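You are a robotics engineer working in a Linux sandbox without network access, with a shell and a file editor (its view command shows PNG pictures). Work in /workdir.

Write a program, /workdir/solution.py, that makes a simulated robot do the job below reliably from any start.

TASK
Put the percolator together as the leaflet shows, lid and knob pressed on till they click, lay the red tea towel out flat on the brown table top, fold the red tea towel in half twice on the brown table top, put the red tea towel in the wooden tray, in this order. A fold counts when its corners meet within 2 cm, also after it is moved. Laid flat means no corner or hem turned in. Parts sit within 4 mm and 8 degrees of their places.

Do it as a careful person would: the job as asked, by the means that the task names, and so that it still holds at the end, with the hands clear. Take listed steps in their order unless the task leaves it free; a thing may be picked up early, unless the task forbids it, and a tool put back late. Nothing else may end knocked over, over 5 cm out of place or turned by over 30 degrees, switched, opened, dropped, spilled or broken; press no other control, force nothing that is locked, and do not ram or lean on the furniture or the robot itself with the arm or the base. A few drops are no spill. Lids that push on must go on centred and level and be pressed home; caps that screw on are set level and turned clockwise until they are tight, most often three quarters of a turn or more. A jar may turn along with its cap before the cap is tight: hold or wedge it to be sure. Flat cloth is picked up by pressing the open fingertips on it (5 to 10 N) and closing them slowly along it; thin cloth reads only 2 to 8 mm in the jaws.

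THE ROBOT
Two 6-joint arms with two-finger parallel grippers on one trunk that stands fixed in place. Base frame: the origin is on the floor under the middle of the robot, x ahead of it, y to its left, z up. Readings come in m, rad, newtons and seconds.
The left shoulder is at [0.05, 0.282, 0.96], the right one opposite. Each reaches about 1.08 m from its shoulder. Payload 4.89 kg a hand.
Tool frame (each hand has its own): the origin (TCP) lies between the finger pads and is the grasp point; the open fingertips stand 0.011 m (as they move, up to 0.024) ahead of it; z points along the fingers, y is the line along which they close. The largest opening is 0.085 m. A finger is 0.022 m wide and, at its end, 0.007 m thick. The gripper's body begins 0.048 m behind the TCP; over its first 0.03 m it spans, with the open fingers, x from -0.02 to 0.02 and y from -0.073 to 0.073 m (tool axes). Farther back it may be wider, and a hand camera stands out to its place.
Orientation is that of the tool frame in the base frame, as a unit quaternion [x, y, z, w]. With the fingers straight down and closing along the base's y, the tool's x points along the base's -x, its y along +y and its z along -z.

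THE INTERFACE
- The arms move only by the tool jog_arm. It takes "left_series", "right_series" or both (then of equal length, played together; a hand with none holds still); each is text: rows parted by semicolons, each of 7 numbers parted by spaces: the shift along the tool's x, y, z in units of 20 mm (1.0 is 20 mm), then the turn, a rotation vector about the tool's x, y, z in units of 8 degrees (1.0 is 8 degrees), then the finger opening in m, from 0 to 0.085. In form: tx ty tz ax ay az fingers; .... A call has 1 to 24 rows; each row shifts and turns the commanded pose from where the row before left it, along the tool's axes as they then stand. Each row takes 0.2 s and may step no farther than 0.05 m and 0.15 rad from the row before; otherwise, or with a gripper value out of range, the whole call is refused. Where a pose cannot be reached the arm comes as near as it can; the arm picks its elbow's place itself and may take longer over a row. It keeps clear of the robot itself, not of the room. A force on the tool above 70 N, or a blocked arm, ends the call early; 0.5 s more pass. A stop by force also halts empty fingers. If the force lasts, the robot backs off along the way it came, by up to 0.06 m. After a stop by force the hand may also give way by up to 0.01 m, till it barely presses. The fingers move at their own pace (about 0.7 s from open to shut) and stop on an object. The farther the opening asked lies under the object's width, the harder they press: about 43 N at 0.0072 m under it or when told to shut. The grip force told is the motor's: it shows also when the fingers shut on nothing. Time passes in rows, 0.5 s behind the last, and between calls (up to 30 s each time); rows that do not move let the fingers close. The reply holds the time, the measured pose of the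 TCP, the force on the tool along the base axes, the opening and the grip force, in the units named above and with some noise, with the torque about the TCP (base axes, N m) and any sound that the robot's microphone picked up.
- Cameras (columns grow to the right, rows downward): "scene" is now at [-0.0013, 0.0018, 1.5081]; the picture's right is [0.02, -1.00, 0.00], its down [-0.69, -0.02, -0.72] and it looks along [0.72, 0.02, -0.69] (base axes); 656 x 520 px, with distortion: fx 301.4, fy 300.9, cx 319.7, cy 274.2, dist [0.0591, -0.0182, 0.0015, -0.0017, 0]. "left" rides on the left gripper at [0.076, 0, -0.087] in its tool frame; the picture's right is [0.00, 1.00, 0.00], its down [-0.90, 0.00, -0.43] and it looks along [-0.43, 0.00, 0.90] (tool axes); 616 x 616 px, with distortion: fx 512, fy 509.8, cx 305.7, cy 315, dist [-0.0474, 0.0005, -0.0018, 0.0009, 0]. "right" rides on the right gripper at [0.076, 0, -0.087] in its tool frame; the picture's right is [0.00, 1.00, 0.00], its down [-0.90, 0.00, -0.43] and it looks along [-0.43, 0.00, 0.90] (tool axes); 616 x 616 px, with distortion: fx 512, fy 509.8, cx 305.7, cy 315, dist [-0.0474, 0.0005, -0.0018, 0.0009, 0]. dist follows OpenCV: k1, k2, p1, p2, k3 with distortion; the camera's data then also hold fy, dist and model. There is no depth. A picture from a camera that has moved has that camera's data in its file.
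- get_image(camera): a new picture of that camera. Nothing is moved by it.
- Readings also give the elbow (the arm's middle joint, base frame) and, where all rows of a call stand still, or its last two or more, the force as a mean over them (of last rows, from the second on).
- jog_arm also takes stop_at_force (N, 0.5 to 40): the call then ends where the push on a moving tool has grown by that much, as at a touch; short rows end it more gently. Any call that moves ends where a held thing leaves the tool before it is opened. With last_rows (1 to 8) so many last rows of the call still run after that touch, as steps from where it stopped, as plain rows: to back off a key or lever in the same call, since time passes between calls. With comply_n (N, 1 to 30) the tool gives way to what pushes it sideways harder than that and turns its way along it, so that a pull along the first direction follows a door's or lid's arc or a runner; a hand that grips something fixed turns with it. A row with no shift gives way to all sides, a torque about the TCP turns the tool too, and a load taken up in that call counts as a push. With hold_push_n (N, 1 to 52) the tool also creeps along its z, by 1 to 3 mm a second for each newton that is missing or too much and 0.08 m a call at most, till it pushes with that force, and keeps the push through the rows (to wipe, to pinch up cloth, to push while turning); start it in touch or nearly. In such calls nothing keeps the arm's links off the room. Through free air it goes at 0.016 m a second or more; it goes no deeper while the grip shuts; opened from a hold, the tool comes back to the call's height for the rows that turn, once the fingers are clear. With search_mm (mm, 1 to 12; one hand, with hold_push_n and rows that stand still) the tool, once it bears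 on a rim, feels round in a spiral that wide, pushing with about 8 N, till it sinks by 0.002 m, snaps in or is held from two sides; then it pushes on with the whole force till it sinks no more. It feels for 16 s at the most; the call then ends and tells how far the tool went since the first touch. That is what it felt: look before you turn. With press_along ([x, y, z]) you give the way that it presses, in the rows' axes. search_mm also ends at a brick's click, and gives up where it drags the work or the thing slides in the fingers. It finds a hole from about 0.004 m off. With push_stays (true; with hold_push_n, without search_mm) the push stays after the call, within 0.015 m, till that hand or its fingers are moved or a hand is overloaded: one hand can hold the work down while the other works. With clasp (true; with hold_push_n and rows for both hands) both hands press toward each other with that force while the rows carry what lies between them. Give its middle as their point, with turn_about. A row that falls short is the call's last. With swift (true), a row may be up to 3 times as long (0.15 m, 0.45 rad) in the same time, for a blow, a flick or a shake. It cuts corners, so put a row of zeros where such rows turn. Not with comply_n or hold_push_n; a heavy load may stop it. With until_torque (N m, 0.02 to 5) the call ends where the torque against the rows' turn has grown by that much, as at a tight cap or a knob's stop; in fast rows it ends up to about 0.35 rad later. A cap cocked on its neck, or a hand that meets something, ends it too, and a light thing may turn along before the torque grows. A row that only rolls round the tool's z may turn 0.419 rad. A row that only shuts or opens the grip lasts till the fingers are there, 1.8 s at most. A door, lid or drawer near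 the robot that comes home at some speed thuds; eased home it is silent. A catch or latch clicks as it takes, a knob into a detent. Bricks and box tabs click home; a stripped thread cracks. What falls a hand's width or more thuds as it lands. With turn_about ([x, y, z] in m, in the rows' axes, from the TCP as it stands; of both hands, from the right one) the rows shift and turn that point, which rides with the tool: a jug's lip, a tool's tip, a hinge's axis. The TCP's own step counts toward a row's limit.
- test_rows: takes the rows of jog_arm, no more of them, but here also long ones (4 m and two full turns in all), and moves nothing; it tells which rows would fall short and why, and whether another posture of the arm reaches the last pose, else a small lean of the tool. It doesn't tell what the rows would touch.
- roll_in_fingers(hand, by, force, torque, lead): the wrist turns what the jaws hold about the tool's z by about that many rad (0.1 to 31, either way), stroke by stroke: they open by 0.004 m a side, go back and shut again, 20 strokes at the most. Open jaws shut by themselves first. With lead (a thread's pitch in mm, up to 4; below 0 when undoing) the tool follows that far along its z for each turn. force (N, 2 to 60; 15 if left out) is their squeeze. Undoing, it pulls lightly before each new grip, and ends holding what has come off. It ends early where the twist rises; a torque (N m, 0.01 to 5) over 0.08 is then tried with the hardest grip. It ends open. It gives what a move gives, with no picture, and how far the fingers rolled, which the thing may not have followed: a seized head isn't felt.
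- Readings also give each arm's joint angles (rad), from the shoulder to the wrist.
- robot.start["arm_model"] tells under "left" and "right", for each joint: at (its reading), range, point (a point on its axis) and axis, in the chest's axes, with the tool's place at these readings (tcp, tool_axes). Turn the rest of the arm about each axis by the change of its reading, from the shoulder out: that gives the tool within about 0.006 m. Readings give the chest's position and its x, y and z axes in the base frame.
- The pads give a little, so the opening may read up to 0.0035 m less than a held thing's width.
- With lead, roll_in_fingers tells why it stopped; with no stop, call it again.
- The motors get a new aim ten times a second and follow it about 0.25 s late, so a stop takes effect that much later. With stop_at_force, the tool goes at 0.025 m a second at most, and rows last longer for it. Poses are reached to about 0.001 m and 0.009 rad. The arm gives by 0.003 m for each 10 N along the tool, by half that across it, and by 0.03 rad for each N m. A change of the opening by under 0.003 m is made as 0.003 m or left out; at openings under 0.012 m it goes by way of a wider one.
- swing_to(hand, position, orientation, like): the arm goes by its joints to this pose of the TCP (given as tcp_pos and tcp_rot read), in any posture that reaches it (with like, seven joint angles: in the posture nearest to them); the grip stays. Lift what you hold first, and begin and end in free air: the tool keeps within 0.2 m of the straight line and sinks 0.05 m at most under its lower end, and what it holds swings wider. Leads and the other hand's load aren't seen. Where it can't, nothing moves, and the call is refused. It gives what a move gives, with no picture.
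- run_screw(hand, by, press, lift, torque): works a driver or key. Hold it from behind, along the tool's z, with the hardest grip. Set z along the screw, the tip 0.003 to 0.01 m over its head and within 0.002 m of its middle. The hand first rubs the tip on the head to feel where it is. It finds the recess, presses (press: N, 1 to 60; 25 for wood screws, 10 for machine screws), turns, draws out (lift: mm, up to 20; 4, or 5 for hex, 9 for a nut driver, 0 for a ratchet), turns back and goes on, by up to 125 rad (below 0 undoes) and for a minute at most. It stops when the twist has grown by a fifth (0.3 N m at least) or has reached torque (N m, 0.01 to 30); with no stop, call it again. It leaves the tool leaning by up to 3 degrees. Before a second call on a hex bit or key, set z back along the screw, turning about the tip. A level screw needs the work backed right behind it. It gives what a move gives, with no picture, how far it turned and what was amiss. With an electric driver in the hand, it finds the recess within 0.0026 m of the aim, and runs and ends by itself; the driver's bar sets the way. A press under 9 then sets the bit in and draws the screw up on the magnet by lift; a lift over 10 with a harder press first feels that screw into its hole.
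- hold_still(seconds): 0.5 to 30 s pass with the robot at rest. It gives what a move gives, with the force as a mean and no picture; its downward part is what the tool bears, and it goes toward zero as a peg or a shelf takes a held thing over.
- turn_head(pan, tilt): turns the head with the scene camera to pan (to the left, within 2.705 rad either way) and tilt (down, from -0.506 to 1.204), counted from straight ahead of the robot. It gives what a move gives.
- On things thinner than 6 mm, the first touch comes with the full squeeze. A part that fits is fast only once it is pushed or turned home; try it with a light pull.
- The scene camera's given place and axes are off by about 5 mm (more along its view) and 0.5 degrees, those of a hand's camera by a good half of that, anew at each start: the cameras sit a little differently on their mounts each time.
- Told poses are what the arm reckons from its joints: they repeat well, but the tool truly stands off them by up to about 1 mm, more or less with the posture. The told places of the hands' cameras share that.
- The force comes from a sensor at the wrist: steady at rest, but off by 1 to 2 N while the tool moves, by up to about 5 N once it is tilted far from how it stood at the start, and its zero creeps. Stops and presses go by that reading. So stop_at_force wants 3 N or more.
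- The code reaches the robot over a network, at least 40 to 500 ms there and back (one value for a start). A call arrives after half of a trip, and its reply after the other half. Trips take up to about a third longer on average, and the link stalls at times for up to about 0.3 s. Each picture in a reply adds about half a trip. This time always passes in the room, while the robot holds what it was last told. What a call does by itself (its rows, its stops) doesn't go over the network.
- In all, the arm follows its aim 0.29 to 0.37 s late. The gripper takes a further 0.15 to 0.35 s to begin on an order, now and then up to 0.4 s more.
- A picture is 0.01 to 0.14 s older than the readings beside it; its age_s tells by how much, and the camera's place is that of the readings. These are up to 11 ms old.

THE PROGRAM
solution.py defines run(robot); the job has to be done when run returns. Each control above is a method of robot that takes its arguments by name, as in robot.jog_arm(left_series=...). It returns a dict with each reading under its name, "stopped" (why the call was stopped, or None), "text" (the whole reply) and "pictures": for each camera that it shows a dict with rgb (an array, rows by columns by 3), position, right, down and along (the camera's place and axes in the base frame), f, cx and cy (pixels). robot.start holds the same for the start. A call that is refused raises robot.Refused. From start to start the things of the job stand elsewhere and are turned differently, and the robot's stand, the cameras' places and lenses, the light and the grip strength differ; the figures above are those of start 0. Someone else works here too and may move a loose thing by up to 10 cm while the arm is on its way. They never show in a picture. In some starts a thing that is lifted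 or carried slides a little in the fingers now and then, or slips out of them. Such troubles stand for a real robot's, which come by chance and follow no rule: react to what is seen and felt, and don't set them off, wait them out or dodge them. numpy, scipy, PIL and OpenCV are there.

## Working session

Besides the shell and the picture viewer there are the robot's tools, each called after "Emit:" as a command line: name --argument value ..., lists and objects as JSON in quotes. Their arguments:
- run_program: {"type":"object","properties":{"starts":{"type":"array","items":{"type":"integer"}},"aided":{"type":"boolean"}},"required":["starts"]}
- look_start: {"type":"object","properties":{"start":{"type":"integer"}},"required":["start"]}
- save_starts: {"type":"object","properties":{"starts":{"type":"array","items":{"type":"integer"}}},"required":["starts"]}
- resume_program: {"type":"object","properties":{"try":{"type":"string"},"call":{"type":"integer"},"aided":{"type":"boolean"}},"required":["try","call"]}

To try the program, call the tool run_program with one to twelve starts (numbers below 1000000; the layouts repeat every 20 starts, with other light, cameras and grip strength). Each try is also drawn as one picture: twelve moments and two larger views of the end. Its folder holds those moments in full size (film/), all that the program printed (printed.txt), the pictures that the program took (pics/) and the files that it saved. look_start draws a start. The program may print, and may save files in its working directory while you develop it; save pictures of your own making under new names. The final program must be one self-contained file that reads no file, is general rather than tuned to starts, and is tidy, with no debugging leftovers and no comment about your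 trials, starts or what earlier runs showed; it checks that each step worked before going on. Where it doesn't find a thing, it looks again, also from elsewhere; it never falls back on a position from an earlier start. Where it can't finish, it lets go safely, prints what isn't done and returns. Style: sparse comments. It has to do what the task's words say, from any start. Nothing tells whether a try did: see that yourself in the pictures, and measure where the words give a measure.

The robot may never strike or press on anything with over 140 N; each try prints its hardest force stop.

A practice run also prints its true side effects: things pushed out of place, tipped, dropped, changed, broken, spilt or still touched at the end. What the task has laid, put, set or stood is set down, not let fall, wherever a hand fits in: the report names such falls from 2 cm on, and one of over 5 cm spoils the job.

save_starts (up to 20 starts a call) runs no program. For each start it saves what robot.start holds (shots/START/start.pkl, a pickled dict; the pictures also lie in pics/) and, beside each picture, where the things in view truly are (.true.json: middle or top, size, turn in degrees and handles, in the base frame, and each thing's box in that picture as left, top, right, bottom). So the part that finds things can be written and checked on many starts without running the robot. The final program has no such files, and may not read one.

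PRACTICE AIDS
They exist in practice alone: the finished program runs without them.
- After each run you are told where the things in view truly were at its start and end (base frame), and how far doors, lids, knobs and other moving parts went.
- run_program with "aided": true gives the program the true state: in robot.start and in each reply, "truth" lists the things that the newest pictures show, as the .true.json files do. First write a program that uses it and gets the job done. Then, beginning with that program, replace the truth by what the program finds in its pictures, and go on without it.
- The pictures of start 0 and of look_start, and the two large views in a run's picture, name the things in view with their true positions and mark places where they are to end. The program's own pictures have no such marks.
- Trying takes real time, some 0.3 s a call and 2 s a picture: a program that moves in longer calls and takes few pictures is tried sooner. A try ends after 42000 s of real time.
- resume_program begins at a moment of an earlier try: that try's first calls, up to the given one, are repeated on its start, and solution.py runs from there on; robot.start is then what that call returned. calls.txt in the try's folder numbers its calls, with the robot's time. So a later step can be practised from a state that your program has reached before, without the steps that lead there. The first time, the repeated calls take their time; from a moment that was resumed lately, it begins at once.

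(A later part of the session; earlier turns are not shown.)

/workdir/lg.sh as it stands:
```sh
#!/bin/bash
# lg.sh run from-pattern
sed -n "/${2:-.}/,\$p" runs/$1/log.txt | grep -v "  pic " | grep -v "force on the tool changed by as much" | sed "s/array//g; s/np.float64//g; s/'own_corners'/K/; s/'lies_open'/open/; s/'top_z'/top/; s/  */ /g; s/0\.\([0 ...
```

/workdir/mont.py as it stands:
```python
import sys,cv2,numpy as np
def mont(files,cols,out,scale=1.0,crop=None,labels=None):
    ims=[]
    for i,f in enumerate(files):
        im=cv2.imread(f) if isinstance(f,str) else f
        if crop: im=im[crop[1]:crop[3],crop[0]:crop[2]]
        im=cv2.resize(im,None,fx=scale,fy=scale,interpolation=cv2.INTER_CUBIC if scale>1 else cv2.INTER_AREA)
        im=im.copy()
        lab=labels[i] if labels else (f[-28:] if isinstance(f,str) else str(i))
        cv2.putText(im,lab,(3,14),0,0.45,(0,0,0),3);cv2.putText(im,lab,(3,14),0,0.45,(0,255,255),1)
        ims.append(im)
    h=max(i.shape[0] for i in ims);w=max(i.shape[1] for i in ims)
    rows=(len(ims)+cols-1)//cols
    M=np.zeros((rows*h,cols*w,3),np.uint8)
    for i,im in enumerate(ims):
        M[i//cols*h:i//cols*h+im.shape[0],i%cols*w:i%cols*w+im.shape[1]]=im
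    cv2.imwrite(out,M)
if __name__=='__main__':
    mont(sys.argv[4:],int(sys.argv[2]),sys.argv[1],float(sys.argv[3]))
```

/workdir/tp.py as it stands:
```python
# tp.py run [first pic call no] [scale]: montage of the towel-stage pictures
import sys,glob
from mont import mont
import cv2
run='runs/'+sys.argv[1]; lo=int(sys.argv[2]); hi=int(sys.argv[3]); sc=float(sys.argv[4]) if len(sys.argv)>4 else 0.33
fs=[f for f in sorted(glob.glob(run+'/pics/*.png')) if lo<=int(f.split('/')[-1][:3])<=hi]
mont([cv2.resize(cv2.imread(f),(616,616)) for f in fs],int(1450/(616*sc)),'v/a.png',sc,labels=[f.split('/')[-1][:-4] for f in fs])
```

```bash
cd /workdir && ./lg.sh 032_start55 . 300; python3 tp.py 032_start55 222 999 0.33
```

```text
 0.0 == fold_across
309.9 sight True [.797 .002] [([.923, .212], 93, (0.63)), ([.656, .214], 83, (0.53)), ([.663, -0.2], 100, (0.24)), ([0.94, -.204], 75, (-0.36))] {K: [[.931, -.201, .752], [.663, -0.2, .742], [.656, .212, .741], [.922, 0.21, .741]], open: 0.98, top: .752}
313.9 moved? 0.0 0.08 0.36 11618 4168
313.9 moved? 0.0 0.09 0.36 11874 4357
316.7 over [(([.680, .000, .770]), 44.0, ([ 0., -1., -0.])), (([.900, .004, .770]), 44.4, ([1., 0., 0.]))] {K: [[.931, -.201, .752], [.663, -0.2, .742], [.656, .212, .741], [.922, 0.21, .741]], open: 0.98, top: .752} 
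334.4 shut [(([.684, .001, .768]), 2.0, ([0., 1., 8.])), (([.903, .005, .766]), 2.0, ([2., 2., 8.]))] {K: [[.939, -.176, 0.75], [.667, -.183, .742], [.651, 0.19, .741], [.922, .197, .741]], open: 0.9, top: .758} 
336.4 lifted [(([.683, .001, .772]), 2.0, ([-0., -1., -2.])), (([.903, .004, .770]), 2.0, ([ 0., 0., -0.]))] {K: [[.939, -.176, 0.75], [.667, -.184, .742], [.651, 0.19, .741], [.922, .196, .741]], open: 0.9, top: .762} 
343.1 hung [(([.563, .089, .990]), 2.0), (([ .564, -.130, .991]), 2.0)] {K: [[.541, -.166, .781], [.551, .102, .772], [.569, .111, .773], [.559, -.156, .776]], open: 0.07, top: .983} MEET [ 20 21 258 267 268 279]
348.9 down [(([.820, .089, .775]), 2.0, ([-0., -1., 1.])), (([ .818, -.132, .773]), 2.0, ([ 0., -0., -0.]))] {K: [[.626, -.164, .752], [.625, .108, .744], [.626, .114, .741], [.627, -.159, .745]], open: 0.48, top: .765} MEET [ 7 9 267 272 273 278]
351.5 opened [(([.831, .089, .773]), 24.0, ([-1., -2., 1.])), (([ .830, -.132, .772]), 24.4, ([ 0., -0., -0.]))] {K: [[.626, -.164, .752], [.625, .108, .744], [.626, .114, .741], [.627, -.159, .745]], open: 0.51, top: .752} MEET [ 7 9 267 272 273 278]
354.0 == tug
358.5 sight True [ .727 -.026] [([.834, -.164], 87, (0.74)), ([.627, -.165], 94, (0.56)), ([.834, .112], 85, (0.54)), ([.626, .115], 88, (0.42))] {K: [[.626, -.164, .752], [.625, .108, .744], [.626, .114, .741], [.627, -.159, .745]], open: 0.51, top: .752}
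362.2 moved? 0.12 0.09 0.28 14316 1416
368.7 tugged [(([ .618, -.025, .756]), 75.6, ([ 2., -0., 4.]))] {K: [[.576, -.165, .739], [.574, .108, .737], [.579, .114, .728], [0.58, -.158, .733]], open: 0.5, top: .751} MEET [ 10 12 266 272 273 279]
371.0 == fold_lengthwise
374.1 sight True [ .672 -.024] [([.782, -.161], 90, (0.8)), ([0.78, .113], 86, (0.57)), ([.566, 0.12], 94, (-1.94)), ([.603, -.185], 63, (-2.99)), ([.595, -0.18], 71, (-3.17)), ([0.56, .103], 138, (-3.57)), ([0.56, -0.06], 122, (-3.73))] {K: [[.577, -.164, .736], [.574, .108, .735], [.582, .114, .72
382.5 before [(([ .532, -.026, .749]), 70.4, ([ 1., -2., -2.]))] {K: [[.577, -.164, .736], [.574, .108, .735], [.582, .114, .724], [0.58, -.158, .732]], open: 0.5, top: .751} MEET [ 8 15 266 272 272 278]
385.4 round [(([ .571, -.026, .750]), 70.4, ([ 1., -3., -2.]))] {K: [[.577, -.164, .736], [.574, .108, .735], [.582, .114, .724], [0.58, -.158, .732]], open: 0.5, top: .751} MEET [ 8 15 266 272 272 278]
389.0 gripped [(([ .571, -.026, .750]), 2.4, ([ 1., -2., -2.]))] {K: [[.575, -.162, .739], [.573, .105, .736], [.577, .112, .728], [.579, -.156, .735]], open: 0.5, top: .756} MEET [ 8 11 261 267 268 274]
393.3 moved? 0.0 0.09 0.34 10296 4110
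395.8 over [(([ .763, -.022, .769]), 44.4, ([0., 0., 0.]))] {K: [[.575, -.162, .739], [.573, .105, .736], [.577, .112, .728], [.579, -.156, .735]], open: 0.5, top: .756} MEET [ 8 11 261 267 268 274]
406.1 shut [(([ .764 , -.021, .766]), 2.0, ([-1., -0., 8.]))] {K: [[.593, -.163, .751], [.583, .106, .744], [.585, .112, .734], [.593, -.157, .745]], open: 0.47, top: .761} MEET [ 8 12 263 269 269 276]
407.8 lifted [(([ .763, -.022, .771]), 2.0, ([ 0., 0., -0.]))] {K: [[.592, -.164, 0.75], [.583, .106, .744], [.585, .112, .734], [.592, -.158, .745]], open: 0.47, top: .764} MEET [ 8 12 264 270 270 277]
412.8 hung [(([.616, .124, .916]), 2.4, ([ 1., -2., -3.])), (([.808, .119, .927]), 2.0, ([0., 0., 0.]))] {K: [[0.62, .084, .798], [.611, .158, .814], [.615, 0.15, .793], [.622, .104, .801]], open: 0.14, top: .919} MEET [20 23 47 57 66 76]
418.1 down [(([ .615, -.143 , .764]), 2.4, ([ 0., -2., -1.]))] {K: [[.615, -.029, .741], [.607, -.054, .751], [.612, -.029, .748], [0.62, -.028, .743]], open: 0.25, top: .792} MEET [ 5 8 9 26 28 30]
420.4 opened [(([ .615, -.143 , .763]), 14.0, ([ 0., -2., -2.]))] {K: [[.615, -.028, .741], [.607, -.054, .753], [.613, -.028, .748], [0.62, -.027, .743]], open: 0.25, top: .787} MEET [ 5 7 9 27 30 32]
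422.8 down [(([ .807, -.145, .773]), 2.0, ([-0., 1., 2.]))] {K: [[.615, -.028, .741], [.607, -.053, .752], [.613, -.028, .748], [0.62, -.027, .743]], open: 0.26, top: .781} MEET [ 5 7 9 26 28 30]
425.0 opened [(([ .807, -.156, .768]), 24.4, ([0., 2., 3.]))] {K: [[.615, -.028, .741], [.607, -.053, .752], [.613, -.028, .749], [0.62, -.027, .743]], open: 0.27, top: .778} MEET [ 5 8 9 26 28 30]
427.3 == tug
431.2 sight True [ .720 -.088] [([0.62, -.164], 91, (0.54)), ([.826, -.147], 110, (-0.17)), ([.617, -.027], 104, (-0.73)), ([.825, -.026], 115, (-1.52))] {K: [[.615, -.028, .741], [.607, -.053, .752], [.613, -.028, .748], [0.62, -.027, .743]], open: 0.27, top: .778}
434.9 moved? 0.0 0.09 0.22 13049 1347
441.3 tugged [(([ .619, -.098, .759]), 75.6, ([2., 1., 4.]))] {K: [[.579, -0.03, .732], [.567, -.053, 0.75], [.574, -.029, .745], [.582, -.029, 0.74]], open: 0.26, top: .777} MEET [ 9 9 14 25 30 32]
443.6 == stow
446.4 sight True [ .670 -.095] [([.781, -.162], 109, (-0.16)), ([.565, -.011], 121, (-0.88)), ([.565, -.168], 92, (-1.02)), ([.595, -.006], 83, (-1.46)), ([.787, -.041], 116, (-1.52)), ([0.56, -0.12], 102, (-2.29))] {K: [[.579, -0.03, 0.73], [.566, -.054, .745], [.574, -.029, .742], [.582, -.029, .7
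455.0 before [(([ .531, -.088, .749]), 70.4, ([ 1., -2., -2.]))] {K: [[.579, -0.03, 0.73], [.566, -.054, .745], [.574, -.029, .742], [.582, -.029, .739]], open: 0.27, top: .777} MEET [ 9 10 13 26 30 31]
457.9 round [(([ .572, -.088, .749]), 70.4, ([ 1., -2., -3.]))] {K: [[.579, -0.03, 0.73], [.566, -.054, .745], [.574, -.029, .742], [.582, -.029, .739]], open: 0.27, top: .777} MEET [ 9 10 13 26 30 31]
461.8 gripped [(([ .573, -.088, .750]), 4.0, ([ 1., -2., -0.]))] {K: [[.577, -0.03, .736], [.568, -.054, .759], [.577, -0.03, .758], [.581, -0.03, .741]], open: 0.26, top: .777} MEET [ 6 17 22 26 33 34]
466.3 raised [(([ .703, -.088, 1.0038]), 4.0)] {K: [[.679, -.045, .985], [.706, -.054, 1.013], [0.71, -0.03, 1.006], [.688, -.039, .984]], open: 0.08, top: 1.013} MEET [11 25 32 37 40 40]
473.2 hung [(([.918 , .439, 1.0187]), 4.0)] {K: [[.891, .481, 1.0], [.919, .474, 1.027], [.921, .498, 1.02], [0.9, .488, .999]], open: 0.07, top: 1.027} MEET [11 25 31 37 40 40]
478.9 down [(([.716, .425, .782]), 4.4, ([ 1., -0., 2.]))] {K: [[.698, .479, 0.77], [.718, 0.46, 0.79], [0.72, .484, .783], [.703, 0.48, .767]], open: 0.24, top: 0.79} MEET [ 6 24 25 26 34 34]
481.6 opened [(([.716, .425, .781 ]), 24.8, ([ 0., -0., -0.]))] {K: [[0.69, .478, .761], [.703, 0.46, .784], [.698, .482, .771], [.697, 0.48, 0.76]], open: 0.26, top: .784} MEET [ 7 11 13 26 32 32]
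487.9 end [(([.702, .431, 1.1006]), 85.2, ([-1., 0., 0.]))] {K: [[.687, 0.48, .745], [.687, .461, .756], [.692, .484, .749], [.694, .483, .746]], open: 0.27, top: .776} MEET [ 4 8 8 22 25 25]
```

View /workdir/v/a.png

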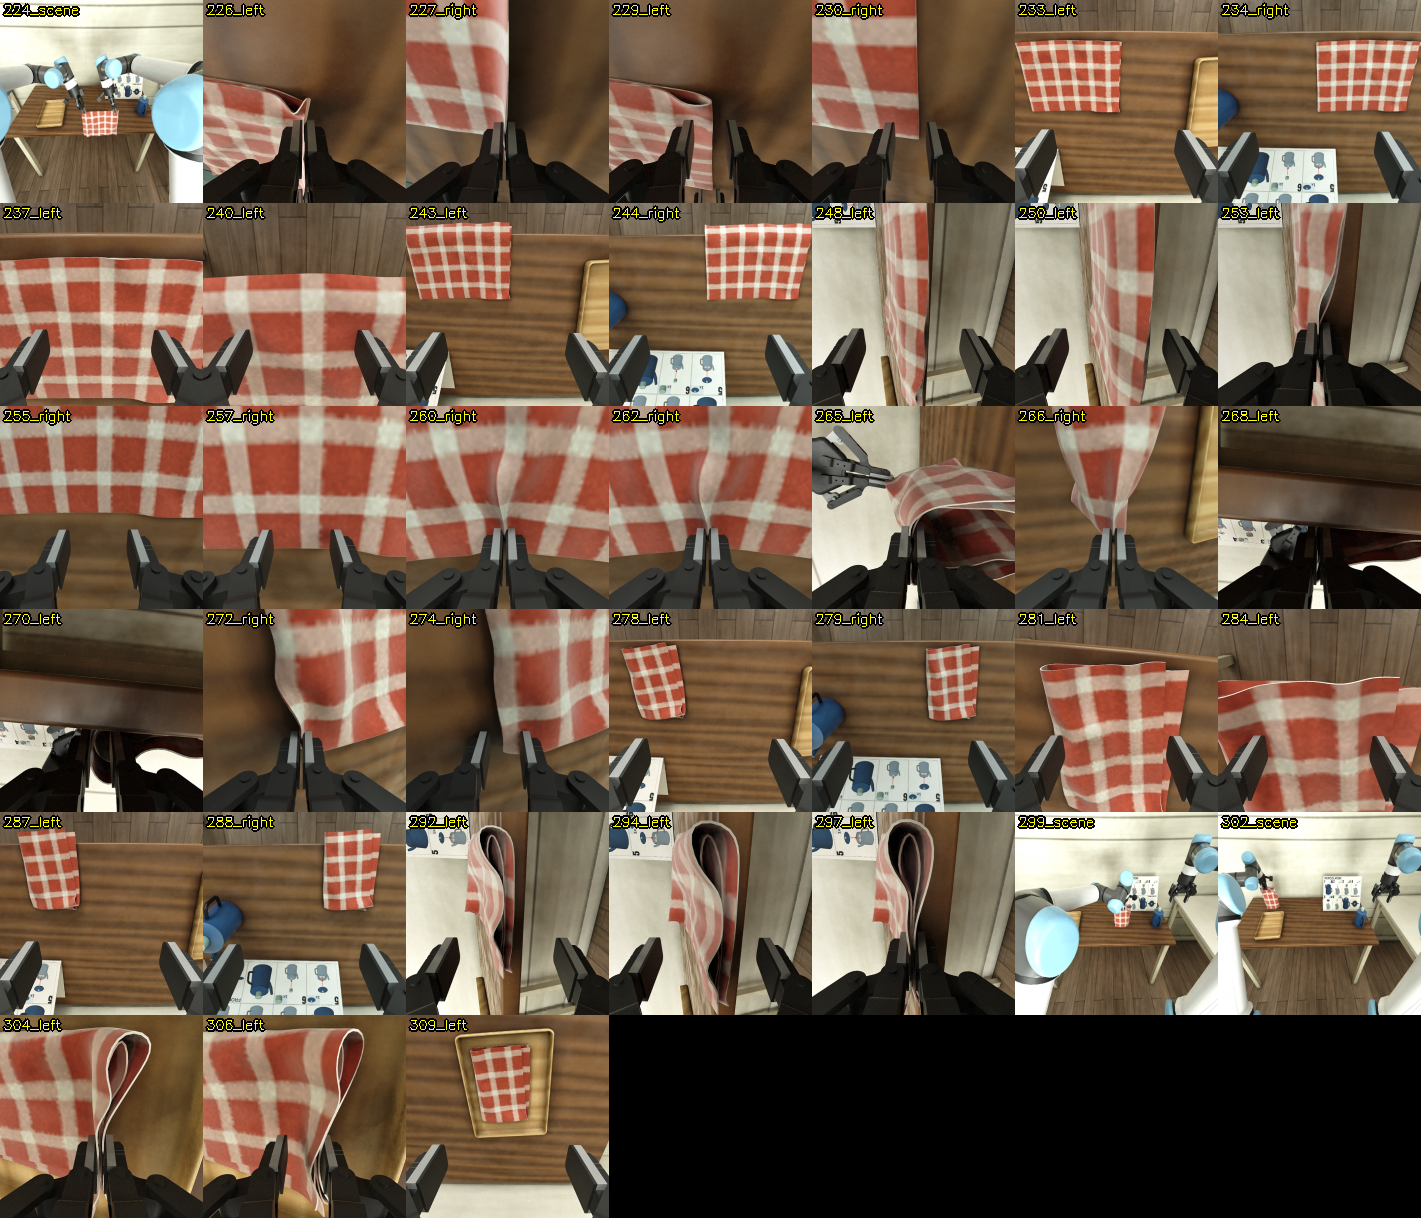

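```bash
cd /workdir && python3 - <<'E'
import cv2,glob,numpy as np
from mont import mont
fs=['runs/032_start55/pics/%s.png'%n for n in('253_left','265_left','268_left','270_left','272_right','281_left','294_left','309_left')]
ims=[(255*(cv2.imread(f)/255.)**(0.45 if f[-12:-9] in('268','270') else 0.8)).astype(np.uint8) for f in fs]
mont(ims,4,'v/a.png',0.6,labels=[f[5:8]+f[-13:-4] for f in fs])
E
grep -n "" runs/032_start55/calls.txt | sed -n '196,235p' | awk '{printf "%s:%s:%s ",$1,$2,$4}'
```

```text
196:196:358.5:jog_arm 197:197:358.6:get_image 198:198:358.9:get_image 199:199:362.2:jog_arm 200:200:362.3:get_image 201:201:364.7:jog_arm 202:202:368.7:jog_arm 203:203:368.9:get_image 204:204:371.0:jog_arm 205:205:374.1:jog_arm 206:206:374.2:get_image 207:207:374.5:get_image 208:208:380.5:jog_arm 209:209:382.5:jog_arm 210:210:382.7:get_image 211:211:385.4:jog_arm 212:212:385.6:get_image 213:213:387.3:jog_arm 214:214:389.0:jog_arm 215:215:389.1:get_image 216:216:393.3:jog_arm 217:217:393.4:get_image 218:218:395.8:jog_arm 219:219:395.9:get_image 220:220:406.1:jog_arm 221:221:406.2:get_image 222:222:407.8:jog_arm 223:223:407.9:get_image 224:224:411.6:jog_arm 225:225:412.8:hold_still 226:226:412.9:get_image 227:227:413.2:get_image 228:228:418.1:jog_arm 229:229:418.3:get_image 230:230:420.4:jog_arm 231:231:420.6:get_image 232:232:422.8:jog_arm 233:233:422.9:get_image 234:234:425.0:jog_arm 235:235:425.2:get_image 
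```

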